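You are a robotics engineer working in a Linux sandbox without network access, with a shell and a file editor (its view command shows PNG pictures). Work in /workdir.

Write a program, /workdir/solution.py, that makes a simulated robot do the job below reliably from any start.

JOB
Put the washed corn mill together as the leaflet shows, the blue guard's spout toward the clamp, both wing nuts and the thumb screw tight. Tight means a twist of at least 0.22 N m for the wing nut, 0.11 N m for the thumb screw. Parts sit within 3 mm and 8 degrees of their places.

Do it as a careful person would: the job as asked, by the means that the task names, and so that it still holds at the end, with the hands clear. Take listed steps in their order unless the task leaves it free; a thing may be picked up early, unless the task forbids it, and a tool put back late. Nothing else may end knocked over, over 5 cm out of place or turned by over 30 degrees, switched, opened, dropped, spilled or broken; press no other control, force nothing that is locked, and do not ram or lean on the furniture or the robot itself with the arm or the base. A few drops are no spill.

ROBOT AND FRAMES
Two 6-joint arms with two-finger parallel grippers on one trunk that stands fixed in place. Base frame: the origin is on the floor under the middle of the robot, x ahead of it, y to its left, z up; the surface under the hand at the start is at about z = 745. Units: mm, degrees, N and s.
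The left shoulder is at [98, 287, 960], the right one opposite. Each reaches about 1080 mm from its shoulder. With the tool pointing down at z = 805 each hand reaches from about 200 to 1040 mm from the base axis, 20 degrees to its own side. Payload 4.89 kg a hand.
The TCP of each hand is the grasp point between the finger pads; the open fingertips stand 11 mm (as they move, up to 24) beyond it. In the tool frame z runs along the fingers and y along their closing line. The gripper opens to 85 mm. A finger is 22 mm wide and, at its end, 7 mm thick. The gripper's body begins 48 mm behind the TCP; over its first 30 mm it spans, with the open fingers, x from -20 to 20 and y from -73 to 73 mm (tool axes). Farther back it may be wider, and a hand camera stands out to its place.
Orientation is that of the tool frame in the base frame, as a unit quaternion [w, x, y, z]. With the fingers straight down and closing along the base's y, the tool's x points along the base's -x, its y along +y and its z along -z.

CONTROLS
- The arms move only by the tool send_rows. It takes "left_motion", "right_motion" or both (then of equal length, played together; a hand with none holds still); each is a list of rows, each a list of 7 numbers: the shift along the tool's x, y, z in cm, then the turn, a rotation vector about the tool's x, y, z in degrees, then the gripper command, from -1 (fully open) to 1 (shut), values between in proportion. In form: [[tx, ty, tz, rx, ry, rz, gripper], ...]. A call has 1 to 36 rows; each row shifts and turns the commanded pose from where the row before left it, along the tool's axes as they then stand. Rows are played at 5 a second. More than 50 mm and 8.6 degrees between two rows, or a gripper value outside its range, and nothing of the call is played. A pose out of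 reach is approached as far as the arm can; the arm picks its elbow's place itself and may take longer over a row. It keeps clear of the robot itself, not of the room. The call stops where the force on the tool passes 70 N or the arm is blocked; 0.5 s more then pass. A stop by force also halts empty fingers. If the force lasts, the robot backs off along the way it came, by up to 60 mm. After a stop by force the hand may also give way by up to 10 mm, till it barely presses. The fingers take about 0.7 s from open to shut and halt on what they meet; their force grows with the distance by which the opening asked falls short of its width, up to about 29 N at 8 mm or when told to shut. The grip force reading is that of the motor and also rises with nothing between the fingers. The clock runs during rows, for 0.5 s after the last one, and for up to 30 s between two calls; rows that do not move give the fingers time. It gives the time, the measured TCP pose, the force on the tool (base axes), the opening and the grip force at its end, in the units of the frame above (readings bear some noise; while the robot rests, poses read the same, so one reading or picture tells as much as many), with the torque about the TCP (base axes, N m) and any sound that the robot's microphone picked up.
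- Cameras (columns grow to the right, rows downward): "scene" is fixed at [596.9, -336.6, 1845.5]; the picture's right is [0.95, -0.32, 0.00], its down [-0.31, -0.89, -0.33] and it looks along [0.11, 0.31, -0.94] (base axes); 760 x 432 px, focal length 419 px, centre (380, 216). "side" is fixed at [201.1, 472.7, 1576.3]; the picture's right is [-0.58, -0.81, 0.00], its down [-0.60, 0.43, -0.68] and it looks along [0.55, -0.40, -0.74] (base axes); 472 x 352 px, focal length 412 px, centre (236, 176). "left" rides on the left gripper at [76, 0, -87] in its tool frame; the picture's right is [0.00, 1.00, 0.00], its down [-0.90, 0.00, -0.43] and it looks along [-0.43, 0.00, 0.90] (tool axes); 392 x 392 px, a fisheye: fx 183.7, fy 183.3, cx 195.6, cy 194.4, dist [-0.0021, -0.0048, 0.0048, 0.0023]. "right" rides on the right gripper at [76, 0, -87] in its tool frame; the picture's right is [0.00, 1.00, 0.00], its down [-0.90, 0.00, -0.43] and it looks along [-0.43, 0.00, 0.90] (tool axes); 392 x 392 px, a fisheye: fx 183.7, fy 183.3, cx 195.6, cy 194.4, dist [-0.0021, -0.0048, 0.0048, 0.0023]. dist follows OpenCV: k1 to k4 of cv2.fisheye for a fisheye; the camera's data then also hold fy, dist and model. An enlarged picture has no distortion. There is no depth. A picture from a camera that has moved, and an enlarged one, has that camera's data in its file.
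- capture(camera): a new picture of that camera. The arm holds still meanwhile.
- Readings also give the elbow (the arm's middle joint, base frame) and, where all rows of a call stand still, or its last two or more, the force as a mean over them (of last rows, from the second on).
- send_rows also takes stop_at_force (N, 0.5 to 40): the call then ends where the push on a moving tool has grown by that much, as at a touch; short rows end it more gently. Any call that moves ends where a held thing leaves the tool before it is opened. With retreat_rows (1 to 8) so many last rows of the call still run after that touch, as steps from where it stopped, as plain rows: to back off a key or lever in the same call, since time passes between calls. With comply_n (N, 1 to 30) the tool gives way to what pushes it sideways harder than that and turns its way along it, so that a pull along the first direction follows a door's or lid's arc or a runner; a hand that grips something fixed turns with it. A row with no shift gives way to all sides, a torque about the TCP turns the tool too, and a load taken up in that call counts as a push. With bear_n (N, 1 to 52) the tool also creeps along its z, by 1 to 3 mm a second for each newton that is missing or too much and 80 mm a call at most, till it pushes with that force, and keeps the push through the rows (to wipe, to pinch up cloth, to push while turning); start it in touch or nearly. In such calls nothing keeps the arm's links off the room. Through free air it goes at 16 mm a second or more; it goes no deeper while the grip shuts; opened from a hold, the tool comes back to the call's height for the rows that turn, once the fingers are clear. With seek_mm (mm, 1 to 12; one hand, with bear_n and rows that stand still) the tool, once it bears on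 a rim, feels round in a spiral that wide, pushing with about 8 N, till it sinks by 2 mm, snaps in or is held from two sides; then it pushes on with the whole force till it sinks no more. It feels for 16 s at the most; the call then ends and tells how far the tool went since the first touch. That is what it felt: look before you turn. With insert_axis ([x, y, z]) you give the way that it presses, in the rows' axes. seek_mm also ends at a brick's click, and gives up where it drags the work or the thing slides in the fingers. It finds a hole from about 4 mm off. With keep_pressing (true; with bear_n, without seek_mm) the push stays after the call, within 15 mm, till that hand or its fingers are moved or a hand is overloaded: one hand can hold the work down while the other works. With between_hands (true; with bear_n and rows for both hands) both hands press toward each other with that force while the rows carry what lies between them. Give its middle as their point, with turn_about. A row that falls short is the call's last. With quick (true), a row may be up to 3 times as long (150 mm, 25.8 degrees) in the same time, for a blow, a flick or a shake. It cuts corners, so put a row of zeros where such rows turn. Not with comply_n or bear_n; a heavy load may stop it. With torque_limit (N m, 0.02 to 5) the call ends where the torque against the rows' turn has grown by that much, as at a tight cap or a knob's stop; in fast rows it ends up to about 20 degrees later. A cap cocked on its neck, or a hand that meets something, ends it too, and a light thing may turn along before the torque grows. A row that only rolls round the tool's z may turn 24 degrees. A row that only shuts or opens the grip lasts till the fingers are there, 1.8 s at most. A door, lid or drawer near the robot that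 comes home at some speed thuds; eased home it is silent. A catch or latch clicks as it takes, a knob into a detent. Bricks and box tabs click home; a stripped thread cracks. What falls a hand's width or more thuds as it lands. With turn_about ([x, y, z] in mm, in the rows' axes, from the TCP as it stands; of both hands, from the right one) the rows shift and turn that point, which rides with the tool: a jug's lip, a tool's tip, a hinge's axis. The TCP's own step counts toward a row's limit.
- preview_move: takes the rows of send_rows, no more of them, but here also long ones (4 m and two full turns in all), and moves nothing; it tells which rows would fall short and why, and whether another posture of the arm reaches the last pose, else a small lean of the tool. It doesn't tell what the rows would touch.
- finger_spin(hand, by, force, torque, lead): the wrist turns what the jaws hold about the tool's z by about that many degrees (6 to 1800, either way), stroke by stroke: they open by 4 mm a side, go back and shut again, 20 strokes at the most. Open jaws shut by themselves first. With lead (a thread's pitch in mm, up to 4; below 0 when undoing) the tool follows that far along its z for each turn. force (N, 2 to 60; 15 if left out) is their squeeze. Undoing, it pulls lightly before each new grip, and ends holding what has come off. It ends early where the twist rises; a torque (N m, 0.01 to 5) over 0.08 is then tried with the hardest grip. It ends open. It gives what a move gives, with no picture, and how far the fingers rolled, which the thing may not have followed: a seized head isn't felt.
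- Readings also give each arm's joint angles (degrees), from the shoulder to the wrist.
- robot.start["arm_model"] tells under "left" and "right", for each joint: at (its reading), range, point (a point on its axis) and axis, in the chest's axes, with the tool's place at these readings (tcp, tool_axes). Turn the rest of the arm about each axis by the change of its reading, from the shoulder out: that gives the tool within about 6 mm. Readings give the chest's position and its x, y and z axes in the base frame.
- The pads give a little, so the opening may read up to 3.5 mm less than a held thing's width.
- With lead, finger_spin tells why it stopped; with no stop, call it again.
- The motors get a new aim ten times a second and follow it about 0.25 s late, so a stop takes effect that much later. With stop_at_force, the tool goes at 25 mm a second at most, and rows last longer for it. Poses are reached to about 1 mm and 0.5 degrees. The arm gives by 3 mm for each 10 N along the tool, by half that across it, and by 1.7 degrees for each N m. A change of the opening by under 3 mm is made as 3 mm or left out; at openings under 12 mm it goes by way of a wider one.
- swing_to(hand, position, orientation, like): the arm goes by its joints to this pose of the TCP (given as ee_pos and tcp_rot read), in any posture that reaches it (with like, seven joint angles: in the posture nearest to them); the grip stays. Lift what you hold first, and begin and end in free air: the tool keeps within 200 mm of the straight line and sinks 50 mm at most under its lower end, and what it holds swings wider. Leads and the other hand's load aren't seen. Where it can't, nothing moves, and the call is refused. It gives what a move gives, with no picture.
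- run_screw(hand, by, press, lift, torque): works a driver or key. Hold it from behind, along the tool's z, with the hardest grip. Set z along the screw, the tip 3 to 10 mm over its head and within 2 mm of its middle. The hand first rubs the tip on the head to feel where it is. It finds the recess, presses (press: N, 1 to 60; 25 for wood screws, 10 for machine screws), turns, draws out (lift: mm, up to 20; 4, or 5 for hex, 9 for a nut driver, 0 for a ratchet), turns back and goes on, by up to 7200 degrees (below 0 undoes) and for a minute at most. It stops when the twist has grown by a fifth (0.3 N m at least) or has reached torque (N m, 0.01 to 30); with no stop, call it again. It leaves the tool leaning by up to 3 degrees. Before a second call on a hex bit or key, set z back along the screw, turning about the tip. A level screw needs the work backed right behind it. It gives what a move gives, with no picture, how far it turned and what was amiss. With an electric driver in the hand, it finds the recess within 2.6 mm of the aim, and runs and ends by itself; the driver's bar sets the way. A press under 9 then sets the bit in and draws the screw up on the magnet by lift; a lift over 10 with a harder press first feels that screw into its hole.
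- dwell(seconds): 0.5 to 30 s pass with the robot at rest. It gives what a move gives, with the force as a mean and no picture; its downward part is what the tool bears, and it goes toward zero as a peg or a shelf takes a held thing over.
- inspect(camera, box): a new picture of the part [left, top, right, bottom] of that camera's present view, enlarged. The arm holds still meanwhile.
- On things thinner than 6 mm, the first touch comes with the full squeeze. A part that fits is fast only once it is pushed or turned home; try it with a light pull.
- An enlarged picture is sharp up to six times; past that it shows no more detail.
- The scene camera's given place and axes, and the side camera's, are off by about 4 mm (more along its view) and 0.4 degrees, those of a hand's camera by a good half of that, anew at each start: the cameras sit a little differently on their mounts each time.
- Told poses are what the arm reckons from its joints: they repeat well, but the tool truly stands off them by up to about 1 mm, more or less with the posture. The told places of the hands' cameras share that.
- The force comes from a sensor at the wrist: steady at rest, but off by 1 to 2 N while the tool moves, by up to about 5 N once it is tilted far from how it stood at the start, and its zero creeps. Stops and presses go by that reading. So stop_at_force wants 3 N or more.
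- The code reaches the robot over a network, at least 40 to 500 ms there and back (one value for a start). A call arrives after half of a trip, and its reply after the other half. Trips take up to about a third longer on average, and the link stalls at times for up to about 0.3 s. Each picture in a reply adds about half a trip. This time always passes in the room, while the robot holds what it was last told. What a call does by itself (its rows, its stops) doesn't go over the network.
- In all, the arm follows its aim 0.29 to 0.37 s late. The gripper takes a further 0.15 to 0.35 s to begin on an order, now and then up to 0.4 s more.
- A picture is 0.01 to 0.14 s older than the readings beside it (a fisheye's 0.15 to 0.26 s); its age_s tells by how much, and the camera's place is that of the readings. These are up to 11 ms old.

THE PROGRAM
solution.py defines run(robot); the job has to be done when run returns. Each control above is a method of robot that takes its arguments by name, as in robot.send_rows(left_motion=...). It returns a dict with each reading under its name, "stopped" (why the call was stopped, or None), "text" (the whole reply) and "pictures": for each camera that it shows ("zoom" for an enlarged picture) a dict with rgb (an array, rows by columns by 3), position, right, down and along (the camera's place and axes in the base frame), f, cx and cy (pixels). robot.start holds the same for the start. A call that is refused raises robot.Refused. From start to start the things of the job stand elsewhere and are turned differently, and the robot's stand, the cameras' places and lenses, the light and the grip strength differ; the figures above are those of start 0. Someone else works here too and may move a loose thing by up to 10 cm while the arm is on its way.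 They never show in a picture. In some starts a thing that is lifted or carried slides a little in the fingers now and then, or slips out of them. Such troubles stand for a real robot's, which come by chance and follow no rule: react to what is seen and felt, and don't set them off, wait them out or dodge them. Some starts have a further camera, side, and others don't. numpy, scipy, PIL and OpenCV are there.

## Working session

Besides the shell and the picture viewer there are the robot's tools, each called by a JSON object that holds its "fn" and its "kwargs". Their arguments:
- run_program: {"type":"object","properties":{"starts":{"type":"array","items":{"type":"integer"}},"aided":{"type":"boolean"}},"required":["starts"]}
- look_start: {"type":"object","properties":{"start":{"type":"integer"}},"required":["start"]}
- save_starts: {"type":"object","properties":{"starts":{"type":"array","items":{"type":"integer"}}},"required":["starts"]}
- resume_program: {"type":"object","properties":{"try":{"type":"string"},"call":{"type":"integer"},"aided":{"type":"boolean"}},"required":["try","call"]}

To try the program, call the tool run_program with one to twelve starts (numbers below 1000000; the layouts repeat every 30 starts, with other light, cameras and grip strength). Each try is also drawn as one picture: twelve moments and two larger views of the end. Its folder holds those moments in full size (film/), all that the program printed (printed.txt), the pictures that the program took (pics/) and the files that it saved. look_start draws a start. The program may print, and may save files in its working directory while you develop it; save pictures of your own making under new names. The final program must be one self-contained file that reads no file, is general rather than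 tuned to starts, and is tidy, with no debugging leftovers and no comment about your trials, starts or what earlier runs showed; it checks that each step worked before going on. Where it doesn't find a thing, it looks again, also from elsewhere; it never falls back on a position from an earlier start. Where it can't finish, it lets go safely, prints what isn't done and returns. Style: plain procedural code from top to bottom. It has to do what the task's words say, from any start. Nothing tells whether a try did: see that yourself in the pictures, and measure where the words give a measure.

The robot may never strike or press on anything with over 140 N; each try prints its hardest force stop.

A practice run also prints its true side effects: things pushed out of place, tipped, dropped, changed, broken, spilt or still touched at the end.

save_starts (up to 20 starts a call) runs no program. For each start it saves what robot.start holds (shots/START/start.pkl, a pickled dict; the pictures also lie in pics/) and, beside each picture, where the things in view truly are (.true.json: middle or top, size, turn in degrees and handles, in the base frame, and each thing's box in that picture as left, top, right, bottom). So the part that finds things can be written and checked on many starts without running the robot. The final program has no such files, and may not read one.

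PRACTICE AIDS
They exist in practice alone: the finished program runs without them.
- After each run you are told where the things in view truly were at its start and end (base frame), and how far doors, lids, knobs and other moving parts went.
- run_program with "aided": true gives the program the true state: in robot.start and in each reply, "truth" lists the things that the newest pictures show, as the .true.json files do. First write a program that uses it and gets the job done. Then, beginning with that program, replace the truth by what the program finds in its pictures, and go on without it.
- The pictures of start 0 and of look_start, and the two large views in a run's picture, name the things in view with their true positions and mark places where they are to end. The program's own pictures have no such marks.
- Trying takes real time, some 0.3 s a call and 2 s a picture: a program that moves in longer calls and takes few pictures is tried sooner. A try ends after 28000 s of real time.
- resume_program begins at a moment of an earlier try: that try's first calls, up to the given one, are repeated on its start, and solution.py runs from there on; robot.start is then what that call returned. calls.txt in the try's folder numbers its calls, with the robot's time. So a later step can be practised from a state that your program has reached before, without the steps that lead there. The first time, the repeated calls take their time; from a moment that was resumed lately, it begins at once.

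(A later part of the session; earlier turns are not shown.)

```bash
cd /workdir; cat src/50_look.py src/55_find.py
```

```text
# ---------------------------------------------------------------- looking

FLAT, SLIDING = np.eye(6)[:, [0, 1, 2, 5]], np.eye(6)[:, [0, 1, 5]]
CLOSING_IN = (3, 2, 1.4, 1, 0.7, 0.5, 0.4, 0.3)
SEEN = 0.3  # the share of a thing's edges that a picture has to confirm


def named(name):
    return next(thing for thing in STATE["things"] if thing["name"] == name)


def middle_of(thing):
    return carry(thing["pose"], thing["model"]["middle"])


def pieces_of(thing):
    """The known things that make up a thing, or that it is a patch of."""
    return thing.get("pieces", [thing])


def tilt_of(T):
    """The angle between a pose's z axis and the vertical."""
    return angle(T[..., :3, 2], Z)


def picture(hand, point, size):
    """An enlarged picture, size mm across, of a place from where the hand is."""
    tool, lens, load = tool_of(hand), STATE["fisheye"][hand], held_by(hand)
    ray = carry(inv(tool @ STATE["lens"][hand]), point)
    half = np.clip(np.arctan2(size / 2, np.linalg.norm(ray)) * lens["f"], 32, 130)
    middle = unit(ray[:2]) * np.radians(angle(ray, Z)) * lens["f"] + (lens["cx"], lens["cy"])
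    middle = np.clip(middle, half, np.array(lens["rgb"].shape[1::-1]) - half - 1)
    reply = STATE["robot"].inspect(camera=hand, box=[int(v) for v in (*(middle - half), *(middle + half))])
    shot = dict(reply["pictures"]["zoom"], position=(tool @ STATE["lens"][hand])[:3, 3])
    return dict(make_view(shot, hand), load=load, fingers=(tool, opening_of(hand)),
                carried=np.zeros((0, 3)) if load is None else placed(load, "hull"))


def covered(views, thing):
    """The views, with all else that is known to stand near the thing as cover."""
    others = [t for t in STATE["things"] if t["pose"] is not None and not t["hand"]
              and not any(t is piece for piece in pieces_of(thing))]
    near = [placed(t, "hull") for t in others if np.linalg.norm(middle_of(t) - middle_of(thing))
            < t["model"]["radius"] + thing["model"]["radius"] + 120]
    return [dict(v, cover=np.concatenate([*near, v["carried"][:0 if v["load"] is thing else None]]))
            for v in views]


def aimed(hand, eye, target, roll=0.0, aside=-0.2):
    """Tool pose that puts the camera at eye, with the target well beside the fingers."""
    T = turn(Z, heading(target - shoulder(hand)) + roll) @ DOWN
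    T = swing(carry(T, unit(Z + aside * X)), target - eye) @ T
    return pose(eye - carry(T, STATE["lens"][hand][:3, 3])) @ T


def viewpoints(hand, thing, count, facing=None, rolls=(0,)):
    """Tool poses that show a thing well from different sides; the tool keeps its facing where it can."""
    middle, lens = middle_of(thing), STATE["lens"][hand]
    sides = [turn(Z, a)[:3, :3] @ turn(Y, s)[:3, 2] for s, step in ((8, 120), (25, 45), (42, 30), (56, 30))
             for a in range(0, 360, step)]
    eyes = [middle + (140 + 1.5 * thing["model"]["radius"] + more) * side for side in sides for more in (0, 70)]
    poses = [aimed(hand, eye, middle, roll, aside) for eye in eyes for roll in rolls for aside in (-0.2, 0.2)]
    if facing is not None:
        poses += [pose(eye - facing[:3, :3] @ lens[:3, 3], facing[:3, :3]) for eye in eyes]
    points, others, marks = obstacles(), obstacles(pieces_of(thing)), placed(thing, "rough")
    others = others[np.linalg.norm(others - middle, axis=1) < 300]
    options = []
    for T in poses:
        eye = (T @ lens)[:3, 3]
        off_axis = angle(middle - eye, (T @ lens)[:3, 2])
        if off_axis < 38 and slack(hand, T) > 2 and room(hand, T, points) > 14:
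            seen = (unhidden(marks, others, eye, middle, 7.0)
                    & past_fingers(marks, eye, T, opening_of(hand)))
            cost = np.linalg.norm(eye - middle) / 700 + (off_axis / 70) ** 2 + (angle(eye - middle, Z) / 100) ** 3
            options.append((T, unit(eye - middle), 1.5 * seen.mean() - cost))
    chosen, last = [], tool_of(hand) if facing is None else facing

    def worth(option):
        T, side, merit = option
        apart = min([angle(side, other) for _, other, _ in chosen] + [55]) / 55
        rolled = min([angle(T[:3, 1], other[:3, 1]) for other, _, _ in chosen] + [90]) / 90
        turning = np.linalg.norm(rotvec(inv(last) @ T))
        return merit + 0.7 * apart + (0.7 * rolled if len(rolls) > 1 else -0.2 * turning)

    while options and len(chosen) < count:
        chosen.append(max(options, key=worth))
        T, side, _ = chosen[-1]
        options = [o for o in options if angle(o[1], side) > 22 or angle(o[0][:3, 1], T[:3, 1]) > 45]
    return [T for T, _, _ in chosen]


def look_at(hand, thing, count=2, facing=None, rolls=(0,), spare=30):
    """Pictures of a thing from several sides."""
    open_if_empty(hand)
    spots, views = viewpoints(hand, thing, count, facing, rolls), []
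    while spots:
        here = joints(hand, tool_of(hand))
        T = spots.pop(int(np.argmin([np.abs(joints(hand, T) - here).max() for T in spots])))
        if travel(hand, T):
            views.append(picture(hand, middle_of(thing), 2 * thing["model"]["radius"] + spare))
    return views


def patch(thing, point, radius):
    """What lies of a thing within a radius of a point in its frame."""
    model = thing["model"]

    def within(key, reach):
        return np.linalg.norm(model[key] - point, axis=1) < reach

    edges = {key: model[key][within("at", radius)] for key in ("at", "along", "n1", "n2", "sharp")}
    return dict(thing, pieces=[thing], model=dict(
        model, **edges, middle=np.array(point, float), radius=radius,
        skin=model["skin"][within("skin", radius + 60)], rough=model["rough"][within("rough", radius)]))


def track(thing, views, reaches=CLOSING_IN, off=0):
    """The thing's pose near where it is thought to be, and the share of its edges that confirm it."""
    model, views = thing["model"], covered(views, thing)
    T = refine(model, jiggle(model, thing["pose"], views, off) if off else thing["pose"], views, reaches)
    length, share = agreement(model, T, views, reaches[-1])
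    if tilt_of(T) < 15:
        level = refine(model, about(carry(T, model["middle"]), swing(T[:3, 2], Z)) @ T, views, reaches[-4:], FLAT)
        if agreement(model, level, views, reaches[-1])[0] > 0.86 * length:
            T = level
    return T, share


def twirl(thing, T, views):
    """The pose turned about the thing's own axis to the heading that the pictures bear out best."""
    model, views = thing["model"], covered(views, thing)
    poses = T @ turn(Z, np.arange(0, 360 / thing["fold"], 6))
    return max(poses, key=lambda T: agreement(model, T, views, 1.0)[0])


def centre(hand, thing, turning=False):
    """Corrects a thing's place by one picture from where the hand is; tells whether the thing is there.

    It is moved across the line of sight alone, and level rather than up or down."""
    model, middle = thing["model"], middle_of(thing)
    views = covered([picture(hand, middle, 2 * model["radius"] + 20)], thing)
    sight = middle - camera_of(views[0])[:3, 3]
    level = unit(np.cross(sight + 1e-3 * X, Z))
    free = np.array([[*level, 0, 0, 0], [*unit(np.cross(level, sight) * [1, 1, 0.4]), 0, 0, 0], [0, 0, 0, *Z]])
    T = refine(model, thing["pose"], views, CLOSING_IN, free[:3 if turning else 2].T)
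    trace("centre", thing, views, T, agreement(model, T, views)[1])
    if agreement(model, T, views)[1] < 0.8 * SEEN:
        return False
    thing["pose"] = T
    return True


def sight(hand, thing, turning):
    """Centres a thing from a spot close by, where neither the hand nor its load hides it."""
    start, points, load = STATE["aim"][hand], obstacles(), held_by(hand)
    moves = [(0, 0, 0)] + [(r * np.cos(a), r * np.sin(a), up) for r in (18, 36, 65, 95) for up in (0, 30)
                           for a in np.radians(heading(start[:3, 1]) + np.arange(0, 360, 45))]

    def in_sight(T):
        view = dict(camera=hand, told=T @ STATE["lens"][hand], rgb=np.zeros((400, 400)), f=150, c=np.full(2, 200),
                    fingers=(T, opening_of(hand)), load=load, carried=carry(T @ load["grip"], load["model"]["hull"]))
        return len(seen_edges(thing["model"], thing["pose"], covered([view], thing)[0]))

    needed = min(room(hand, start, points) - 2, 8)
    spots = [T for T in pose(moves) @ start
             if all(slack(hand, P) > -1 and room(hand, P, points) > needed for P in straight(start, T, 18))]
    edges = np.array([in_sight(T) for T in spots])
    worth = edges / edges.max(initial=1) - np.array([np.linalg.norm((T - start)[:3, 3]) for T in spots]) / 180
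    for k in np.argsort(-worth)[:2]:
        there = np.allclose(spots[k], start) or play(hand, straight(start, spots[k]) + [spots[k]])
        found = there and centre(hand, thing, turning)
        if not (glide(hand, start) and load["hand"]):
            break
        if found:
            return True
    return False


def grounded(thing, T, views):
    """The pose, moved along the line of sight till the thing rests on the bench, if it nearly does."""
    model = thing["model"]
    points = carry(T, model["hull"])
    floor = floor_under(points)
    gap = np.min(points[:, 2] - floor) - np.clip(T[2, 2] * model["hull"][:, 2].min(), 0, 1)
    if abs(gap) > 4.5 or np.ptp(floor) > 0:
        return T
    sight = np.sum([unit(points.mean(0) - camera_of(view)[:3, 3]) for view in views], 0)
    T = pose((np.clip(gap, -0.5, 0.5) - gap) * sight / sight[2]) @ T
    return refine(model, T, covered(views, thing), CLOSING_IN[2:], SLIDING)


def sight_pads(hand):
    """Pictures of the finger pads, which show roughly how the hand's camera sits."""
    pads = []
    for width in (34, OPEN):
        set_fingers(hand, width)
        rest(hand)
        for side in (0, 180):
            T = tool_of(hand) @ turn(Z, side) @ shift(0, opening_of(hand) / 2, finger_tip(opening_of(hand)))
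            view = dict(picture(hand, carry(T, (0, 3, -14)), 55), fingers=None)
            pads.append((T, view, seen_edges(PAD, T, view)))

    def pads_seen(mount):
        STATE["mount"][hand] = mount
        return sum(edge_offsets(PAD, T, view, k, 0.5)[3].sum() for T, view, k in pads)

    STATE["mount"][hand] = max((shift(x, y) for x in np.arange(-6, 6.1, 0.75) for y in range(-6, 7)), key=pads_seen)
    STATE["pads"][hand] = [(PAD, T, view, 0) for T, view, _ in pads]


def calibrate(hand, thing):
    """Measures how the hand's camera really sits, from the finger pads and views of a thing; gives its height."""
    views = covered(look_at(hand, thing, 4, rolls=(-100, -50, 0, 50, 100)), thing)
    T = track(thing, views)[0]
    for reach in (1.5, 1.5, 1.2, 1.2, 1, 1, 0.8, 0.8, 0.6, 0.5, 0.4, 0.4):
        rows, gaps, weights, middle = [], [], [], carry(T, thing["model"]["middle"])
        for model, at, view, loose in STATE["pads"][hand] + [(thing["model"], T, view, 1) for view in views]:
            points, side, offset, merit = edge_offsets(model, at, view, seen_edges(model, at, view), reach)
            camera = camera_of(view)
            local = side @ camera[:3, :3]
            rows.append(np.c_[-local, -np.cross(carry(inv(camera), points), local) / 300,
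                              loose * side, loose * np.cross(points - middle, side) / 50])
            gaps.append(offset)
            weights.append(merit ** 0.5 * 200 / max(len(merit), 200))
        move = robust_step(np.concatenate(rows), np.concatenate(gaps), np.concatenate(weights), reach)
        STATE["mount"][hand] = STATE["mount"][hand] @ pose(move[:3]) @ spin(move[3:6] / 300)
        T = pose(move[6:9]) @ about(middle, spin(move[9:] / 50)) @ T
    thing["pose"] = T
    trace("mount", hand, STATE["mount"][hand][:3, 3], np.degrees(rotvec(STATE["mount"][hand])), T[:3, 3],
          np.array([agreement(m, at, [v])[1] for m, at, v, _ in STATE["pads"][hand]]), agreement(thing["model"], T, views)[1])
    return T[2, 3]
# ---------------------------------------------------------------- searching the bench

TILE, TALLEST = 270, 146
FOUND = 0.65  # what the scores of a search and of a fit have to add up to
TILES = [(x, y) for k, y in enumerate((385, 195, 5, -185, -365)) for x in (-125, 25, 175)[::(-1) ** k]]


def grid_of(x0, x1, y0, y1, step):
    """Points a step apart on a rectangle at z = 0."""
    return np.mgrid[x0:x1:step, y0:y1:step, 0:1].reshape(3, -1).T


def scan(point, skew=0):
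    """Two pictures of the bench round a point, from different sides."""
    hand, points, views = nearer_hand(point), obstacles(), []
    open_if_empty(hand)
    for side in sorted((-95, 95), key=lambda y: abs(point[1] + y - tool_of(hand)[1, 3])):
        poses = (aimed(hand, point + (-back - skew * (side > 0), side, up), point)
                 for back in range(30, 400, 40) for up in (330, 390))
        T = next((T for T in poses if slack(hand, T) > 3 and room(hand, T, points) > 16), None)
        if T is not None and travel(hand, T):
            views.append(picture(hand, point, TILE))
    return views


def chroma(view):
    """A picture's colours, in the terms of the palette."""
    return view["tone"][..., [0, 2]] - view["tone"][..., 1:2]


def mat_colour(views):
    """The mat's colour in some pictures."""
    points = carry(STATE["bench"], grid_of(-140, 140, -420, 420, 10))
    return np.median(np.concatenate([values_at(chroma(v), project(v, points))[in_picture(v, project(v, points))]
                                     for v in views]), 0)


def prepare(view):
    """A picture with a mask for each colour."""
    tints = chroma(view) - STATE["mat colour"].get(view["camera"], 0)
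    colours = cdist(tints.reshape(-1, 2), list(PALETTE.values())).argmin(1).reshape(tints.shape[:2])
    masks = {name: colours == k for k, name in enumerate(PALETTE)}
    grey = cv2.cvtColor(view["rgb"], cv2.COLOR_RGB2GRAY)
    odd = np.abs(np.log((grey + 25.0) / (cv2.medianBlur(grey, 41) + 25.0))) > 0.2
    masks["steel"] |= odd & (masks["mat"] | masks["wood"])  # polished metal mirrors what it lies on, or a lamp
    masks["brass"] |= view["rgb"].min(-1) > 225
    return dict(view, masks={**masks, None: np.ones_like(colours, bool)})


def blot_out(thing, views, colours=tuple(PALETTE)):
    """Takes the colours off all that a known thing covers in the pictures."""
    for view in views:
        pixels, known = project(view, placed(thing, "hull")), np.zeros(view["rgb"].shape[:2], np.uint8)
        known[tuple(pixels[in_picture(view, pixels, 0)].astype(int).T[::-1])] = 1
        for colour in colours:
            view["masks"][colour] &= cv2.morphologyEx(known, cv2.MORPH_CLOSE, np.ones((11, 11))) == 0


def without_known(views, sought):
    """Pictures with masks for the colours of all that is not accounted for."""
    views = [prepare(view) for view in views]
    for thing in STATE["things"] + STATE["furniture"][:2]:
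        if thing["pose"] is not None and thing is not sought:
            blot_out(thing, views)
    blot_out(STATE["furniture"][2], views, ["brass", "steel"])  # the wooden stands may pass for metal
    return views


def colourful(model, middles, views, colour):
    """Which places show some of a colour in most of the pictures that take them in."""
    counts, votes = np.zeros((2, len(middles)))
    for view in views:
        pixels = project(view, middles)
        near = in_picture(view, pixels, -0.2 * model["radius"])
        if near.any():
            size = int(2 * model["radius"] * scale_of(view, middles[near].mean(0)))
            blurred = cv2.blur(np.float32(view["masks"][colour]), (size, size))
            counts += near
            votes += near & (values_at(blurred, pixels) > min(0.07, 1.6 / model["radius"]))
    return votes > 0.6 * counts


def rim_of(model, eye):
    """Some of the edge points that show from about an eye's direction."""
    side = tuple(np.round(5 * unit(eye - model["middle"])))
    if side not in model["rims"]:
        k = outline(model, model["middle"] + unit(np.array(side)) * np.linalg.norm(eye - model["middle"]))
        model["rims"][side] = k[np.linspace(0, len(k) - 1, 70).astype(int)]
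    return model["rims"][side]


def sweep(model, attitudes, spots, views, spread, colour=None):
    """How well the pictures bear out a model in each attitude at each spot, from 0 to 1."""
    (edges, fills), counts = np.zeros((2, len(attitudes), len(spots)), np.float32), np.zeros(len(spots), np.float32)
    middles, inner = spots + carry(attitudes[0], model["middle"]), model["hull"][::len(model["hull"]) // 30]
    for view in views:
        near = np.flatnonzero(in_picture(view, project(view, middles), -0.2 * model["radius"]))
        counts[near] += 1
        for i, A in enumerate(attitudes if len(near) else []):
            body = project(view, spots[near, None] + carry(A, inner))
            fill = np.where(in_picture(view, body), values_at(view["masks"][colour], body), 0.3).mean(1)
            fills[i, near] += fill
            likely = near[fill > 0.28]
            if len(likely):
                T = pose(spots[likely].mean(0)) @ A
                k = rim_of(model, carry(inv(T), camera_of(view)[:3, 3]))
                rim = project(view, spots[likely, None] + carry(A, model["at"][k]))
                edges[i, likely] += closeness(model, k, T, rim, view, spread)
    return edges * np.sqrt(fills) / np.maximum(counts, 2) ** 1.5


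def grounds(radius, step):
    """Spots where a thing may lie, and its slope there: level, or leaning on an edge of the mat."""
    bench, local = STATE["bench"], grid_of(-240, 330, -520, 515, step)
    spots = carry(bench, local)
    yield np.c_[spots[:, :2], floor_under(spots)], UPRIGHT
    for out in (X, Y, -X, -Y):
        strip = abs(local @ out - MAT_HALF @ abs(out[:2])) < 0.7 * radius
        edge = np.cross(Z, bench[:3, :3] @ out)
        for span in (0.5, 0.8, 1.5):
            yield spots[strip] - MAT_THICK * Z, spin(edge * np.arctan(MAT_THICK / span / radius))


def guesses(thing, views, spread, count):
    """The likeliest poses of a thing that lies somewhere on the bench."""
    model, lies = thing["model"], []
    for lie in thing["lies"]:
        span = 360 / thing["fold"] if abs(lie[2, 2]) > 0.99 else 360
        lies += list(turn(Z, np.arange(0, span, np.degrees(2 * spread / model["radius"]))) @ lie)
    lies, scores, poses = np.array(lies), [], []
    for spots, slope in grounds(model["radius"], 1.4 * spread):
        attitudes = pose(rot=(slope @ lies)[:, :3, :3]) @ pose(-model["middle"])
        attitudes[:, 2, 3] += lies[:, 2, 3] - carry(attitudes, model["rough"])[..., 2].min(1) + 1
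        spots = spots[colourful(model, spots + carry(attitudes[0], model["middle"]), views, thing["colour"])]
        score = sweep(model, attitudes, spots, views, spread, thing["colour"])
        i, j = np.nonzero(score > max(0.15, 0.6 * score.max(initial=0)))
        scores.append(score[i, j])
        poses.append(pose(spots[j]) @ attitudes[i])
    scores, poses, found = np.concatenate(scores), np.concatenate(poses), []
    middles, axes = carry(poses, model["middle"]), poses[:, :3, 2 if thing["fold"] > 2 else 0]
    for place in thing["not at"]:
        scores[np.linalg.norm(middles - place, axis=1) < 0.5 * model["radius"]] = 0
    least = max(0.15, 0.55 * scores.max(initial=0))
    while len(found) < count and scores.max(initial=0) > least:
        k = scores.argmax()
        found.append(poses[k])
        same = (angle(axes, axes[k]) < 25) & (angle(poses[:, :3, 2], poses[k, :3, 2]) < 15)
        scores *= np.where(np.linalg.norm(middles - middles[k], axis=1) < 0.7 * model["radius"], 0.94 * ~same, 1)
    return found


def find(thing, views):
    """Looks for a thing in pictures of the bench; tells whether it is there."""
    model, best = thing["model"], (FOUND, None)
    spread = max(1.8, model["radius"] / 14)
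    for T in guesses(thing, views, spread, 8):
        some = [v for v in views if in_picture(v, project(v, carry(T, model["middle"])), 10)]
        if len(some) > 1:
            T, share = track(dict(thing, pose=T, pieces=[thing]), some, CLOSING_IN[1:5], 1.3 * spread)
            score = sweep(model, [T], np.zeros((1, 3)), some, 1.8, thing["colour"])[0, 0]
            aloft = carry(inv(STATE["bench"]) @ T, model["hull"])[:, 2].min()
            trace("merit", thing, T, score, share, aloft)
            if -MAT_THICK - 4 - model["radius"] / 6 < aloft < 16:
                best = max(best, (score + share, T), key=lambda option: option[0])
    if best[1] is not None:
        thing["pose"] = best[1]
        blot_out(thing, views)
    return best[1] is not None


def search(thing):
    """Looks for a thing round where it was last, then all over the bench, then once more from other sides."""
    points = list(carry(STATE["bench"], np.c_[TILES, np.zeros(len(TILES))]))
    if thing["pose"] is not None:
        last = np.r_[middle_of(thing)[:2], STATE["bench"][2, 3]]
        points = [last] + sorted(points, key=lambda point: np.linalg.norm(point - last))
    for skew in (0, 120):
        for point in points:
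            if find(thing, without_known(scan(point, skew), thing)):
                return True
    return False


def fit_furniture(model, spots, yaws, views, colour=None):
    """The best level pose of a large thing, among some spots and headings."""
    attitudes = turn(Z, yaws)
    scores = sweep(model, attitudes, spots, [prepare(view) for view in views], 6, colour)
    i, j = np.unravel_index(scores.argmax(), scores.shape)
    trace("furniture", scores.max())
    return refine(model, pose(spots[j]) @ attitudes[i], views, (10, 8, 6, 4, 3, 3, 2), SLIDING)


def furnish(bench, leaflet, unknown):
    """Notes where the bench stands; unknown is how high things may stand on it that are not yet found."""
    STATE["bench"] = bench
    STATE["furniture"] = [dict(model=model, pose=T, hand=None) for model, T in (
        (LEAFLET, leaflet), (TRAY, bench), (FIXTURES, bench),
        (make_model([box(-200, 220, -450, 480, -MAT_THICK, unknown)], 12), bench))[:4 if unknown else 3]]


def survey():
    """Finds the mat, the leaflet and the parts, and measures how the hands' cameras sit."""
    views = []
    for hand, side in HANDS.items():
        ahead = STATE["bench"][:3, 3] + (100, 60 * side, 0)
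        travel(hand, aimed(hand, ahead + (-390, 200 * side, 520), ahead))
        views.append(picture(hand, ahead, 1000))
        sight_pads(hand)
        park(hand)
    views.append(make_view(STATE["robot"].capture(camera="scene")["pictures"]["scene"], "scene"))
    spots = carry(STATE["bench"], grid_of(-300, 300, -450, 450, 8))
    bench = STATE["bench"] = fit_furniture(MAT, spots, np.arange(-24, 25, 1.5), views)
    STATE["mat colour"] = {view["camera"]: mat_colour([view]) for view in views}
    spots = carry(bench @ shift(z=-MAT_THICK), grid_of(120, 380, -300, 300, 8))
    leaflet = fit_furniture(LEAFLET, spots, heading(bench[:3, 0]) + np.arange(-20, 21, 2), views, "steel")
    furnish(bench, leaflet, TALLEST)
    trace("overview", views)

    views = [view for x, y in TILES for view in scan(carry(bench, (x, y, 0)))]
    STATE["mat colour"] = {hand: mat_colour([v for v in views if v["camera"] == hand]) for hand in HANDS}
    body = named("body")
    views = without_known(views, body)
    if not (find(body, views) or search(body)):
        raise RuntimeError("the body was not found")
    level = np.median([bench[2, 3], *[calibrate(hand, body) for hand in HANDS]])
    body["pose"][2, 3] = level
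    bench = refine(MAT, shift(z=level - bench[2, 3]) @ bench, views, (6, 4, 3, 2, 1.5, 1), SLIDING)
    furnish(bench, refine(LEAFLET, leaflet, views, (6, 4, 3, 2, 1.5, 1), FLAT), TALLEST)
    trace("scanned", views)
    missed = [thing for thing in STATE["things"][1:] if not find(thing, views)]
    for thing in missed:
        search(thing)
    furnish(bench, STATE["furniture"][0]["pose"], 0)
```

```bash
cd /workdir; cat src/60_handle.py src/65_move.py
```

```text
# ---------------------------------------------------------------- choosing a grasp

BACK_OFF, NUDGE, EASY = 45, 45, 4.5


def level_line(thing):
    """The heading, in a thing's own frame, of the line across its axis that lies level."""
    return heading(np.cross(thing["pose"][2, :3], Z) + 1e-3 * X)


def grasps(thing):
    """Ways to pinch a thing as it lies: tool poses in its frame, the widths there, and costs.

    Slanting fingers may be slid along so that they pinch with their lower corners."""
    pitches = turn(Y, np.arange(-180, 180, 15))
    holds, widths, costs = [], [], []
    for point, width, depths, headings, slope, cost in thing["pinches"]:
        headings = level_line(thing) + np.arange(0, 180, 15) if headings is ANY_WAY else np.array(headings)
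        lines = np.concatenate([pose(point) @ turn(Z, np.r_[headings, headings + 180] - 90) @ turn(X, a)
                                for a in {slope, -slope}])
        for (rank, depth), slide in product(enumerate(depths), (0, 7, -7)):
            some = (lines[:, None] @ pitches @ DOWN @ shift(-slide, 0, depth - finger_tip(width))).reshape(-1, 4, 4)
            tools = thing["pose"] @ some
            some = some[(tilt_of(tools) > 110) & (slide * tools[:, 2, 0] <= -abs(slide) / 5)]
            holds.append(some)
            widths += [width] * len(some)
            costs += [cost + 0.3 * rank + abs(slide) / 7] * len(some)
    holds = np.concatenate(holds)
    behind = -carry(inv(holds), thing["model"]["middle"])[:, 0]  # there the fingers hide it from the camera
    return holds, np.array(widths), costs + np.maximum(behind - 14, 0) / 5


def posture_cost(hand, T, way):
    """Low for a tool that points down or has its camera on top, and is far from joint limits in and around T."""
    left = np.min([slack(hand, P) for P in (T, pose(way) @ T, T @ shift(z=-BACK_OFF))], 0)
    cost = (180 - tilt_of(T)) / 30 - 0.6 * T[..., 2, 0] + 4 / (np.abs(left) + 3) + np.abs(joints(hand, T)[..., 5]) / 250
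    return np.where(left > 0, cost, np.inf)


def finger_room(hand, T, width, others, own, way):
    """Best gap for fingers that pinch at T, and how wide they open; way leads the closed hand off."""
    if headroom(T, width) < (0.5 if len(own) else -0.9):
        return -1, width
    closed = min(clearance(hand, pose(s * way) @ T, width, others) for s in (0, 0.3, 0.6, 1))
    best, points = (-1, width), np.concatenate([others, own])
    for spread in (22, 13, 7):
        wide = min(width + spread, OPEN)
        if best[0] < min(closed, spread / 2):
            gap = min(clearance(hand, T @ shift(z=-back), wide, points) for back in (0, 9, 25, BACK_OFF))
            best = max(best, (min(closed, gap, spread / 2), wide))
    return best


def seat_of(step):
    """Where the part of a step belongs, as its mate now stands."""
    return named(step["mate"])["pose"] @ step["seat"]


def caught(thing):
    """Whether a part is on its stud or pin, or in its bore, be it only part of the way."""
    core = thing["model"]["middle"] * Z
    spots = [(carry(inv(seat_of(step)) @ thing["pose"], core) - core, step["lead"])
             for step in STEPS if step["part"] == thing["name"]]
    return any(np.hypot(x, y) < 10 and -10 < z < lead for (x, y, z), lead in spots)


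def way_out(thing):
    """The shift that takes a thing off whatever it sits on or in."""
    if thing["name"] == "hopper" and caught(thing):
        return 38 * thing["pose"][:3, 2]
    own, points = placed(thing, "rough"), obstacles(pieces_of(thing))
    near = points[KDTree(own[:, :2]).query(points[:, :2], distance_upper_bound=8)[0] < 8, 2]
    if np.any((near > own[:, 2].min()) & (near < own[:, 2].max())):
        return max(30, near.max() - own[:, 2].min() + 15) * Z
    return np.clip(near[near > own[:, 2].max()].min(initial=np.inf) - own[:, 2].max() - 8, 5, 30) * Z


def plan_move(thing, goals, goal_costs, way, hands=tuple(HANDS), slant=100, fall=0):
    """The best hand, grasp and goal for taking a thing to one of some poses, or None.

    way leads from a goal to where the thing is brought in from; slant limits the tool's lean there;
    fall is how far above the goal it may be let go, where the fingers reach below it."""
    if thing["hand"]:
        hands, holds, widths, costs = [thing["hand"]], inv(thing["grip"])[None], [thing["width"]], 0
    else:
        holds, widths, costs = grasps(thing)
    picks, places, lift = thing["pose"] @ holds, goals @ holds[:, None], way_out(thing)
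    for tried in thing["tried"]:
        costs = costs + 1.5 * (np.abs(picks - tried)[:, :3] < [0.15, 0.15, 0.15, 4]).all((1, 2))
    total = np.full((len(hands), *places.shape[:2]), np.inf)
    for h, hand in enumerate(hands):
        first = np.zeros(1) if thing["hand"] else costs + posture_cost(hand, picks, lift)
        i, j = np.nonzero(np.isfinite(first)[:, None] & (180 - tilt_of(places) < slant))
        rolled = np.abs(joints(hand, places[i, j])[:, 5] - joints(hand, picks)[i, 5])
        total[h, i, j] = first[i] + 1.5 * posture_cost(hand, places[i, j], way) + rolled / 300
    total += goal_costs
    known, clouds, best = {}, {}, None

    def fingers_at(hand, T, width, part, way):
        spot = carry(T, (0, 0, finger_tip(width) - 10))
        key, cell = (hand, width, T.round(1).tobytes()), (spot / 15).round().tobytes()
        if key not in known:
            if cell not in clouds:
                clouds[cell] = obstacles(pieces_of(thing), spot)
            own = carry(part, thing["model"]["hull"])
            own = np.concatenate([own[np.linalg.norm(own - spot, axis=1) < 48], carry(part, thing["model"]["rough"])])
            known[key] = finger_room(hand, T, width, clouds[cell], own[:0] if thing["hand"] else own, way)
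        return known[key]

    for h, i, j in zip(*np.unravel_index(np.argsort(total, None), total.shape)):
        if total[h, i, j] >= (np.inf if best is None else best["cost"] - 0.5):
            break
        gap, wide = (9, OPEN) if thing["hand"] else fingers_at(hands[h], picks[i], widths[i], thing["pose"], lift)
        if gap > 0.4:
            above = shift(z=np.clip(0.6 - headroom(places[i, j], widths[i]), 0, fall))
            gap_there, wide_there = fingers_at(hands[h], above @ places[i, j], widths[i], above @ goals[j], way)
            cost = total[h, i, j] + 3 / (gap + 0.5) + 1 / (max(gap_there, 0) + 1) + above[2, 3]
            if gap_there > (-0.9 if thing["hand"] else 0.2) and (best is None or cost < best["cost"]):
                best = dict(hand=hands[h], hold=holds[i], width=widths[i], wide=wide, goal=goals[j],
                            above=above, wide_there=wide_there, cost=cost)
    return best


def alike(thing, T):
    """All poses in which a thing fits as it does at T."""
    poses = T @ turn(Z, np.arange(thing["fold"]) * 360 / thing["fold"])
    if thing["two_sided"]:
        poses = np.concatenate([poses, poses @ about(thing["model"]["middle"], turn(X, 180))])
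    return poses
# ---------------------------------------------------------------- picking up and setting down


def attitudes_at_rest(thing):
    """The attitudes in which a thing may be set down."""
    hinges = thing["hinges"]
    if hinges is ANY_WAY and thing["hand"]:
        hinges = [heading(thing["grip"][1, :3])]
    elif hinges is ANY_WAY:
        hinges = level_line(thing) + np.arange(0, 180, 180 if 20 < tilt_of(thing["pose"]) < 160 else 60)
    tilts = {sign * tilt for tilt in thing["rests"] for sign in (1, -1)}
    return [turn(X, tilt) @ turn(Z, -hinge) for tilt in tilts for hinge in hinges[:None if tilt else 1]]


def landing(thing, T):
    """How a thing comes to lie that is let go at a pose."""
    points = carry(T, thing["model"]["hull"])
    rights = tilt_of(T) < thing["rights"] + 1
    return about(points[np.argmin(points[:, 2])], swing(T[:3, 2], Z)) @ T if rights else T


def free_rests(thing, attitudes):
    """Poses in which a thing could be set down on the mat, well clear of the rest."""
    points, model = obstacles([thing]), thing["model"]
    grid = np.mgrid[-120:121:20, -400:401:20].reshape(2, -1).T
    spots = carry(STATE["bench"], np.c_[grid, np.zeros(len(grid))])
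    merit = (np.minimum(KDTree(points[:, :2]).query(spots[:, :2])[0], 110)
             + np.minimum((MAT_HALF - np.abs(grid)).min(1), 60)
             + 0.5 * np.minimum(np.max([slack(hand, pose(spots + 30 * Z) @ DOWN) for hand in HANDS], 0), 40)
             - 0.06 * np.linalg.norm(spots - middle_of(thing), axis=1))
    rests = []
    for _ in range(3):
        spot = spots[np.argmax(merit)]
        merit[np.linalg.norm(spots - spot, axis=1) < 110] = -np.inf
        for attitude in attitudes:
            T = attitude @ pose(-model["middle"])
            T = shift(z=-carry(T, model["hull"])[:, 2].min()) @ T
            rests += list(pose(spot) @ turn(Z, np.arange(0, 360, 30)) @ T)
    tree = KDTree(points)
    return np.array([T for T in rests if tree.query(carry(T, model["rough"]))[0].min() > 15
                     and floor_under(carry(T, model["rough"])).min() >= STATE["bench"][2, 3]]).reshape(-1, 4, 4)


def plan_relay(thing, onward, hands, attitudes=None):
    """A move that sets the thing down so that onward(thing) finds a better way from there."""
    rests, best = free_rests(thing, attitudes or attitudes_at_rest(thing)), None
    rights = tilt_of(rests) < thing["rights"] + 1
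    costs = tilt_of(rests) / 20 + 4 * ~rights
    for _ in range(6):
        plan = plan_move(thing, rests, costs, 25 * Z, hands, fall=8) if len(rests) else None
        if plan is None:
            break
        lying = dict(thing, pose=landing(thing, plan["goal"]), hand=None, pieces=[thing])
        after = onward(lying, hands=tuple(HANDS))
        if after is None and rights.any():
            after = plan_move(lying, rests[rights], 20, 25 * Z, fall=8)
        plan["cost"] += 80 if after is None else 2 * after["cost"]
        if best is None or plan["cost"] < best["cost"]:
            best = plan
        if after is not None and after["cost"] < EASY:
            break
        apart = np.linalg.norm(carry(rests - plan["goal"], thing["model"]["middle"]), axis=1)
        costs[(apart < 30) & (angle(rests[:, :3, 2], plan["goal"][:3, 2]) < 40)] += 3
    return best


def recognise(thing, views):
    """The thing's pose near where it is thought to be, or one that looks much alike; and the share seen."""
    model, middle, found = thing["model"], thing["model"]["middle"], []
    for other in [UPRIGHT, *thing["mistakes"]]:
        guess = dict(thing, pose=thing["pose"] @ about(middle, other), pieces=pieces_of(thing))
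        T, share = track(guess, views, CLOSING_IN[1:], 2.5)
        if thing["fold"] < 24 and thing["name"] != "body":
            T, share = track(dict(guess, pose=twirl(guess, T, views)), views, CLOSING_IN[2:])
        length = agreement(model, T, covered(views, guess))[0]
        found.append((length * (1 - 0.25 / max(share, 0.05)) * (0.9 if found else 1), T, share))
        trace("option", thing, T, length, share)
    return max(found, key=lambda option: option[0])[1:]


def locate(thing, hand, facing=None):
    """Measures how a thing lies now, and searches for it if it isn't where it was."""
    for attempt in range(5):
        views = look_at(hand, thing, 2, facing)
        T, share = recognise(thing, views)
        trace("locate", thing, views, T, share)
        if len(views) > 1 and share > max(0.47 - 0.05 * attempt, SEEN):
            thing.update({"pose": grounded(thing, T, views), "not at": []})
            return
        if attempt > 1:
            thing["not at"] = thing["not at"] + [middle_of(thing)]
        if not search(thing):
            break
        if reach_over(hand, middle_of(thing)) < 5:
            hand, facing = nearer_hand(middle_of(thing)), None
    raise RuntimeError(f"the {thing['name']} could not be found")


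def in_hand(thing):
    """Measures how a held thing sits in the fingers; tells whether it could.

    One picture shows depth poorly. So the first, taken before the lift, only centres the thing,
    and the later ones show by how much it has slid since."""
    hand, model = thing["hand"], thing["model"]
    views = covered([picture(hand, middle_of(thing), 2 * model["radius"] + 25)], thing)
    tool = tool_of(hand)
    motions = np.kron(np.eye(2), tool[:3, :3])

    def fit(T, free=motions):
        T = refine(model, T, views, CLOSING_IN, free)
        return (*agreement(model, T, views), T)

    if thing["shown"] is None:
        T = refine(model, thing["pose"], views, CLOSING_IN, motions[:, [0, 1, 3, 5]])
        _, thing["share"], shown = fit(T)
        trace("held", thing, views, T, shown, thing["share"])
        thing.update(pose=T, grip=inv(tool) @ T, shown=inv(tool) @ shown)
        return thing["share"] > SEEN
    before = tool @ thing["shown"]
    fits = [fit(before, motions[:, [0, 1, 2, 4]]), fit(before)]
    if fits[1][0] < 1.1 * fits[0][0]:
        fits.pop()  # sliding along the pads is the likelier way to move
    if fits[-1][1] < max(0.75 * thing["share"], SEEN):
        pads = tool @ shift(z=finger_tip(thing["width"]) - 6)
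        moves = [*turn(Y, range(-90, 91, 6)), *turn(X, range(-24, 25, 8)),
                 *[shift(x, 0, z) for x in range(-9, 10, 3) for z in (-4, 0, 4, 8)]]
        starts = [pads @ M @ inv(pads) @ before for M in moves]
        starts += [before @ turn(Z, a) for a in range(15, 360, 15) if thing["name"] == "auger"]
        starts.sort(key=lambda T: -agreement(model, T, views, 1.0)[0])
        fits += [fit(T) for T in starts[:6]]
    _, share, T = max(fits, key=lambda result: result[0])
    marks = model["middle"] + model["radius"] * np.array([Z, -Z, X * (thing["fold"] < 24)])
    slid = np.linalg.norm(carry(T, marks) - carry(before, marks), axis=1).max() > 1.5
    trace("slid", thing, views, before, T, share, slid)
    sure = share > max(0.62 * thing["share"], SEEN)
    if slid and sure:
        T = T @ inv(before) @ thing["pose"]
        thing.update(pose=T, shown=inv(tool) @ T @ inv(thing["grip"]) @ thing["shown"], grip=inv(tool) @ T)
    return sure


def let_go(hand, width):
    """Opens the fingers and draws them back."""
    if held_by(hand):
        held_by(hand)["hand"] = None
    set_fingers(hand, width)
    glide(hand, STATE["aim"][hand] @ shift(z=-BACK_OFF))


def pick(thing, plan, lift):
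    """Pinches a thing and lifts it; tells whether it is in the hand."""
    hand = plan["hand"]
    thing["tried"].append(thing["pose"] @ plan["hold"])
    set_fingers(hand, plan["wide"])
    if not travel(hand, thing["pose"] @ plan["hold"] @ shift(z=-BACK_OFF)):
        return False
    if not centre(hand, thing):
        return False
    grasp = thing["pose"] @ plan["hold"]
    spare = headroom(grasp, plan["width"])
    low = shift(z=-spare - 0.3) @ grasp if spare < 2.5 else grasp  # the tips brush the mat beside a flat thing
    if glide(hand, low @ shift(z=-20)) and glide(hand, low, 5, stop_at_force=12):
        set_fingers(hand, 0)
        off = (inv(grasp) @ tool_of(hand))[:3, 3]
        trace("shut", hand, off, plan["width"])
        if -4.5 < opening_of(hand) - plan["width"] < 6 and opening_of(hand) > SHUT:
            grip = shift(-off[0], 0, -off[2]) @ inv(plan["hold"])
            thing.update(hand=hand, width=plan["width"], grip=grip, pose=tool_of(hand) @ grip, shown=None)
            if in_hand(thing):
                if glide(hand, pose(lift) @ STATE["aim"][hand], 20) and thing["hand"]:
                    return True
    let_go(hand, plan["wide"])
    return False


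def lower(thing, level, width):
    """Lowers a held thing till it touches, or till the hand is at a level, and lets go."""
    hand = thing["hand"]
    goal = shift(z=level - STATE["aim"][hand][2, 3]) @ STATE["aim"][hand]
    if glide(hand, shift(z=6) @ goal, 4, stop_at_force=8):
        glide(hand, shift(z=-0.5) @ goal, 2, stop_at_force=8)
    thing.update(hand=None, pose=landing(thing, thing["pose"]))
    set_fingers(hand, width)
    aside = pose(-25 * unit(goal[:3, 2] * [1, 1, 0])) @ STATE["aim"][hand]
    if abs(goal[2, 1]) > 0.5 and room(hand, aside, obstacles([thing])) > 0:
        glide(hand, aside, 3)  # a finger under the thing has to come out level, or it would lift it
    let_go(hand, width)


def set_down(thing, onward=lambda thing, hands: dict(cost=0)):
    """Sets a held thing down on the mat, if may be so that onward(thing) finds a good way from there."""
    hand = thing["hand"]
    for attitudes in (None, [pose(rot=thing["pose"][:3, :3])]):
        plan = thing["hand"] and plan_relay(thing, onward, None, attitudes)
        trace("plan", thing, plan)
        if plan:
            goal = plan["above"] @ plan["goal"] @ inv(thing["grip"])
            if travel(hand, shift(z=min(thing["model"]["radius"] + 10, 50)) @ goal):
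                lower(thing, goal[2, 3], plan["wide_there"])
    if thing["hand"]:
        points = placed(thing, "rough")
        lower(thing, STATE["aim"][hand][2, 3] - np.min(points[:, 2] - floor_under(points)), thing["width"] + 10)


def plan_nudge(thing):
    """A hand, and the poses at which its shut fingers begin and end a push toward free space; or None."""
    others, own, middle = obstacles([thing], middle_of(thing)), placed(thing, "hull"), middle_of(thing)
    tree, rough = KDTree(others[:, :2]), placed(thing, "rough")
    leans = [UPRIGHT, *[turn(axis, a) for a in (30, -30, 55, -55) for axis in (Y, X)]]

    def freedom(way):
        there = rough + NUDGE * way
        floor = floor_under(there[:, None] + 20 * np.array([X, Y, -X, -Y]))
        blocked = floor_under(there).max() > floor_under(rough).max()
        return min(tree.query(there[:, :2])[0].min(), 70) - 25 * (np.ptp(floor) > 0) - 100 * blocked

    for way in sorted(turn(Z, range(0, 360, 30))[:, :3, 0], key=freedom, reverse=True)[:6]:
        behind = middle - (np.max((middle - own) @ way) + 15) * way
        for lean, roll, hand in product(leans, (90, -90, 0, 180), HANDS):
            A = pose(behind) @ turn(Z, heading(way) + roll) @ lean @ DOWN @ shift(z=-finger_tip(0))
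            stroke = np.array([pose(s * way) @ A for s in np.linspace(0, NUDGE + 8, 6)])
            stroke = shift(z=1.5 - min(headroom(T, 0) for T in stroke)) @ stroke
            ends = stroke[[0, -1]] @ shift(z=-BACK_OFF)
            if (slack(hand, np.r_[stroke, ends]).min() > 0 and clearance(hand, stroke[2], 0, own) < -1
                    and all(clearance(hand, T, 0, own) > 1 for T in (stroke[0], ends[0]))
                    and all(clearance(hand, T, 0, others) > 2 for T in np.r_[stroke, ends])):
                return hand, stroke[0], stroke[-1]
    return None


def nudge(thing):
    """Pushes a thing that can't be pinched where it lies a little way off."""
    plan = plan_nudge(thing)
    trace("nudge", thing["name"], plan and plan[2][:3, 3] - plan[1][:3, 3])
    if plan is not None:
        hand, begin, end = plan
        set_fingers(hand, 0)
        if travel(hand, begin @ shift(z=-BACK_OFF)):
            if glide(hand, begin, 5, stop_at_force=8):
                glide(hand, end, 4, stop_at_force=10)
                moved = (STATE["aim"][hand] - begin)[:3, 3]
                thing["pose"] = pose(moved - 8 * unit(moved)) @ thing["pose"]
            let_go(hand, 0)


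def fetch(thing, onward):
    """Gets a thing into a hand, setting it down on the way if need be, till onward(thing) has a plan."""
    def choose(hands):
        return onward(thing, hands=hands) or plan_relay(thing, onward, hands)

    if thing["pose"] is None and not search(thing):
        raise RuntimeError(f"the {thing['name']} could not be found")
    for _ in range(16):
        if not thing["hand"]:
            first = choose(tuple(HANDS))
            hand = nearer_hand(middle_of(thing)) if first is None else first["hand"]
            locate(thing, hand, None if first is None else thing["pose"] @ first["hold"])
            plan = choose((hand,) if first else tuple(HANDS))
            trace("plan", thing, plan)
            if first is None and plan is None:
                make_room(thing)
            if plan is None or not pick(thing, plan, way_out(thing)):
                continue
        plan = onward(thing, hands=None) if in_hand(thing) else None
        if plan is not None:
            return plan
        set_down(thing, onward)
    raise RuntimeError(f"no hold was found on the {thing['name']}")
```

```bash
cd /workdir; cat src/68_body.py src/75_threads.py src/80_run.py
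```

```text
# ---------------------------------------------------------------- standing the body where it can be worked on

HOPPER_ROOM = skin_of([box(60, 190, -50, 50, 10, 220)], 20)


def reach_over(hand, points):
    """Joint slack of a hand that points straight down at points."""
    return slack(hand, pose(points) @ turn(Z, heading(points - shoulder(hand))) @ DOWN)


def least_gap(tree, poses, points):
    """For each pose, how near (up to 100) the points come to those of the tree."""
    return tree.query(carry(poses, points), distance_upper_bound=100)[0].min(-1).clip(0, 100)


def workable(poses, spare):
    """Which poses of the body let the hands turn its nuts and screw, and leave room for the hopper."""
    feet = carry(inv(STATE["bench"]) @ poses, [(0, 0, 0), (-86, 30, 0), (-86, -30, 0), (-135, 0, 0)])
    good = np.all(np.abs(feet[..., :2]) < MAT_HALF - [[22], [-2], [-2], [-4]] - spare / 2, (1, 2))
    for hand, spots in (("left", [(0, y, z) for y in STUDS for z in (140, 200)]),
                        ("right", [(0, 0, 240), (110, 0, 70)])):
        good &= reach_over(hand, carry(poses, spots)).min(1) > spare
    fixed = KDTree(obstacles(STATE["things"]))
    good[good] = least_gap(fixed, poses[good], HOPPER_ROOM) > 14 + spare / 2
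    return good


def whole_mill():
    """The body with all that is fitted to it, as one thing."""
    body, fitted = named("body"), [thing for thing in STATE["things"] if thing["seat"] is not None]
    clouds = {key: np.concatenate([body["model"][key], *[carry(t["seat"], t["model"][key]) for t in fitted]])
              for key in ("hull", "rough")}
    return dict(body, pieces=[body, *fitted], model=dict(body["model"], **clouds))


def place_mill(T):
    """Notes a new pose of the body on the mat, and of all that is fitted to it."""
    T = named("body")["pose"] = shift(z=STATE["bench"][2, 3] - T[2, 3]) @ T
    for thing in STATE["things"]:
        if thing["seat"] is not None:
            thing["pose"] = T @ thing["seat"]


def locate_mill():
    """Measures anew where the mill stands."""
    body = named("body")
    locate(body, nearer_hand(middle_of(body)))
    place_mill(body["pose"])


def plan_mill(mill, parts):
    """A short clear way, as low as may be, to a workable pose away from some points: the plan, and the height."""
    x, y, yaw = np.mgrid[-120:61:15, -200:201:20, 0:360:15].reshape(3, -1)
    goals = STATE["bench"] @ pose(np.c_[x, y, 0 * x]) @ turn(Z, yaw)
    goals = goals[workable(goals, 14)]
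    others, points = KDTree(obstacles(pieces_of(mill))), thin(mill["model"]["rough"], 12)
    beside = least_gap(KDTree(parts * [1, 1, 0]), shift(z=-STATE["bench"][2, 3]) @ goals, thin(points * [1, 1, 0], 12))
    marks = [(0, 0, 0), (-140, 0, 0)]
    far = np.linalg.norm(carry(goals, marks) - carry(mill["pose"], marks), axis=-1).sum(1)
    gaps = least_gap(others, goals, points)
    off_middle = carry(inv(STATE["bench"]), goals[:, :3, 3])[:, 0]
    costs = far / 200 + 30 / (gaps + 1) + 90 / (beside + 5) + (off_middle / 120) ** 2
    order = np.argsort(costs)
    order = order[gaps[order] > 12]
    needed = min(least_gap(others, mill["pose"], points) - 2, 12)
    for height in (0, 25, 50, 100):
        ways = ((k, shift(z=height) @ straight(mill["pose"], goals[k], 12)) for k in order[:400])
        clear = list(islice((k for k, way in ways if least_gap(others, way, points).min() > needed), 12))
        plan = plan_move(mill, goals[clear], costs[clear], 12 * Z, slant=20) if clear else None
        if plan is not None:
            return plan, height
    return None, 0


def shift_mill(parts):
    """Moves the mill, just off the mat, to a better place away from the points parts; tells whether there is one."""
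    body = named("body")
    plan, height = plan_mill(whole_mill(), parts)
    trace("plan", body, plan)
    if plan is not None:
        hand = plan["hand"]
        if pick(body, plan, (height + 10) * Z):
            goal = plan["goal"] @ inv(body["grip"])
            if glide(hand, shift(z=height + 10) @ goal, 20) and body["hand"]:
                glide(hand, goal, 8)
            let_go(hand, plan["wide_there"])
        place_mill(body["pose"])
        locate_mill()
    return plan is not None


def stand_mill(spare):
    """Shifts the mill if it stands out of reach or with its socket blocked."""
    body = named("body")
    for _ in range(5):
        if workable(body["pose"][None], spare)[0] or not shift_mill(obstacles([body, *STATE["furniture"]])):
            return


def make_room(thing):
    """Frees a thing that can't be pinched where it lies: the mill is drawn away, or the thing is pushed."""
    own = placed(thing, "rough")
    beside = cdist(own[:, :2], placed(whole_mill(), "rough")[:, :2]).min() < 40
    if caught(thing) or beside and own[:, 2].min() < STATE["bench"][2, 3] + 8 and shift_mill(own):
        return
    nudge(thing)
    if beside:
        locate_mill()
# ---------------------------------------------------------------- tightening


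def roll(hand, degrees, step, sink=0.0, **options):
    """Turns the tool about its axis while it sinks along it."""
    share = np.linspace(0, 1, int(abs(degrees) / step) + 2)[1:]
    return play(hand, list(STATE["aim"][hand] @ turn(Z, degrees * share) @ pose(sink * share[:, None] * Z)), **options)


def twist_of(hand):
    """The torque on a wrist about the vertical; above 0 where a thread resists."""
    return STATE["now"][hand + "_wrist_torque"][2]


def run_down(hand, thread, strokes):
    """Turns what stands between the fingers by half turns; tells whether it came tight.

    It is pressed lightly at first, and turned slowly near the end, in small steps once it resists."""
    level, idle = STATE["aim"][hand][2, 3], [twist_of(hand)]
    for stroke in range(strokes + 6):
        set_fingers(hand, 0)
        if abs(opening_of(hand) - thread["width"]) > 3.5:
            trace("missed", opening_of(hand))
            return False
        twists, wary = [0], 0
        for _ in range(50):
            left = joints(hand, STATE["aim"][hand])[5] + 90
            if left < (-60 if wary > 0 else 1):
                break
            if wary > 0:
                free = roll(hand, 3, 4)
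            elif stroke < strokes - 4:
                free = roll(hand, left, 23, PITCH / 2 + 1, torque_limit=0.15)
            else:
                free = roll(hand, left, 6, PITCH / 2, torque_limit=0.13)
            twists.append(twist_of(hand) - np.median(idle))
            wary = 4 if not free or twists[-1] > 0.09 else wary - 1
            if min(twists[-2:]) > thread["twist"]:
                trace("tight", stroke, strokes, np.array(twists), np.median(idle))
                return True
        trace("stroke", hand, stroke, twists)
        set_fingers(hand, thread["wide"])
        roll(hand, -180, 23, STATE["aim"][hand][2, 3] - level)
        idle.append(twist_of(hand))
    return False


def tighten(thing, home):
    """Takes a nut or screw from above and runs it down to its home, a pose in the body's frame."""
    thread = THREADS[thing["name"]]
    rise = (inv(named("body")["pose"] @ home) @ thing["pose"])[2, 3]

    def grasp_poses():
        height = (named("body")["pose"] @ home)[2, 3] + thread["tips"] + finger_tip(thread["width"])
        return shift(*thing["pose"][:2, 3], height) @ turn(Z, heading(thing["pose"][:3, 0]) + np.array([0, 180])) @ DOWN

    hand = max(HANDS, key=lambda hand: reach_over(hand, grasp_poses()[0, :3, 3] + BACK_OFF * Z))
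    k = np.argmin(np.abs(joints(hand, grasp_poses())[:, 5] - 20))
    set_fingers(hand, thread["wide"])
    tight = False
    if travel(hand, shift(z=BACK_OFF) @ grasp_poses()[k]):
        if centre(hand, thing) and glide(hand, grasp_poses()[k], 5, stop_at_force=8):
            tight = run_down(hand, thread, max(int(2 * rise / PITCH), 0))
        let_go(hand, thread["wide"])
    else:
        locate_mill()
    yaw = heading((inv(named("body")["pose"]) @ tool_of(hand))[:3, 0])
    return seated(thing, home @ turn(Z, yaw), hand) and tight


def fasten(thing, step):
    """Puts a nut or screw on its thread and makes it tight."""
    for attempt in range(4):
        home = inv(named("body")["pose"]) @ seat_of(step)
        home = shift(*home[:2, 3], THREADS[thing["name"]]["home"])
        if attempt == 0 or np.linalg.norm((middle_of(thing) - seat_of(step)[:3, 3])[:2]) > 5:
            fit(thing, step)
        if tighten(thing, home):
            return
    raise RuntimeError(f"the {thing['name']} would not come tight")
# ---------------------------------------------------------------- the job


def begin(robot):
    """Sets up what is known before anything has been seen: only that a bench stands ahead."""
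    start = robot.start
    STATE.clear()
    STATE.update(robot=robot, now=start, pads={}, parked=set(), grip=dict.fromkeys(HANDS, -1.0),
                 mount=dict.fromkeys([*HANDS, "scene"], np.eye(4)), fisheye=start["pictures"])
    STATE["mat colour"] = {}
    STATE["aim"] = {hand: tool_of(hand) for hand in HANDS}
    STATE["lens"] = {hand: inv(tool_of(hand)) @ make_view(start["pictures"][hand], hand)["told"] for hand in HANDS}
    STATE["things"] = [{**kind, "name": name, "pose": None, "hand": None, "seat": None, "not at": [], "tried": []}
                       for name, kind in KINDS.items() for _ in range(2 if name in PAIRS else 1)]
    ahead = shift(850, 0, TABLE_TOP + MAT_THICK)
    furnish(ahead, ahead @ shift(250), TALLEST)


def do_step(step):
    """Does one step of the leaflet."""
    stand_mill(6 if step is STEPS[0] else 0)
    thing = next(t for t in STATE["things"] if t["name"] == step["part"] and t["seat"] is None)
    if thing["name"] in THREADS:
        fasten(thing, step)
    else:
        fit(thing, step)


def stand_clear():
    """Sets down whatever is still held, and takes both hands off the bench."""
    for hand in HANDS:
        if held_by(hand):
            set_down(held_by(hand))
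    for hand in HANDS:
        if held_by(hand) is None:
            park(hand)


def run(robot):
    """Does the job, or as much of it as can be done."""
    begin(robot)
    steps = list(STEPS)
    try:
        survey()
        while steps:
            do_step(steps[0])
            print("Fitted:", steps.pop(0)["part"])
    except Exception as trouble:  # whatever it is, the hands have to let go safely
        print(f"Stopped: {trouble}. Not done:", ", ".join(step["part"] for step in steps))
    stand_clear()
```

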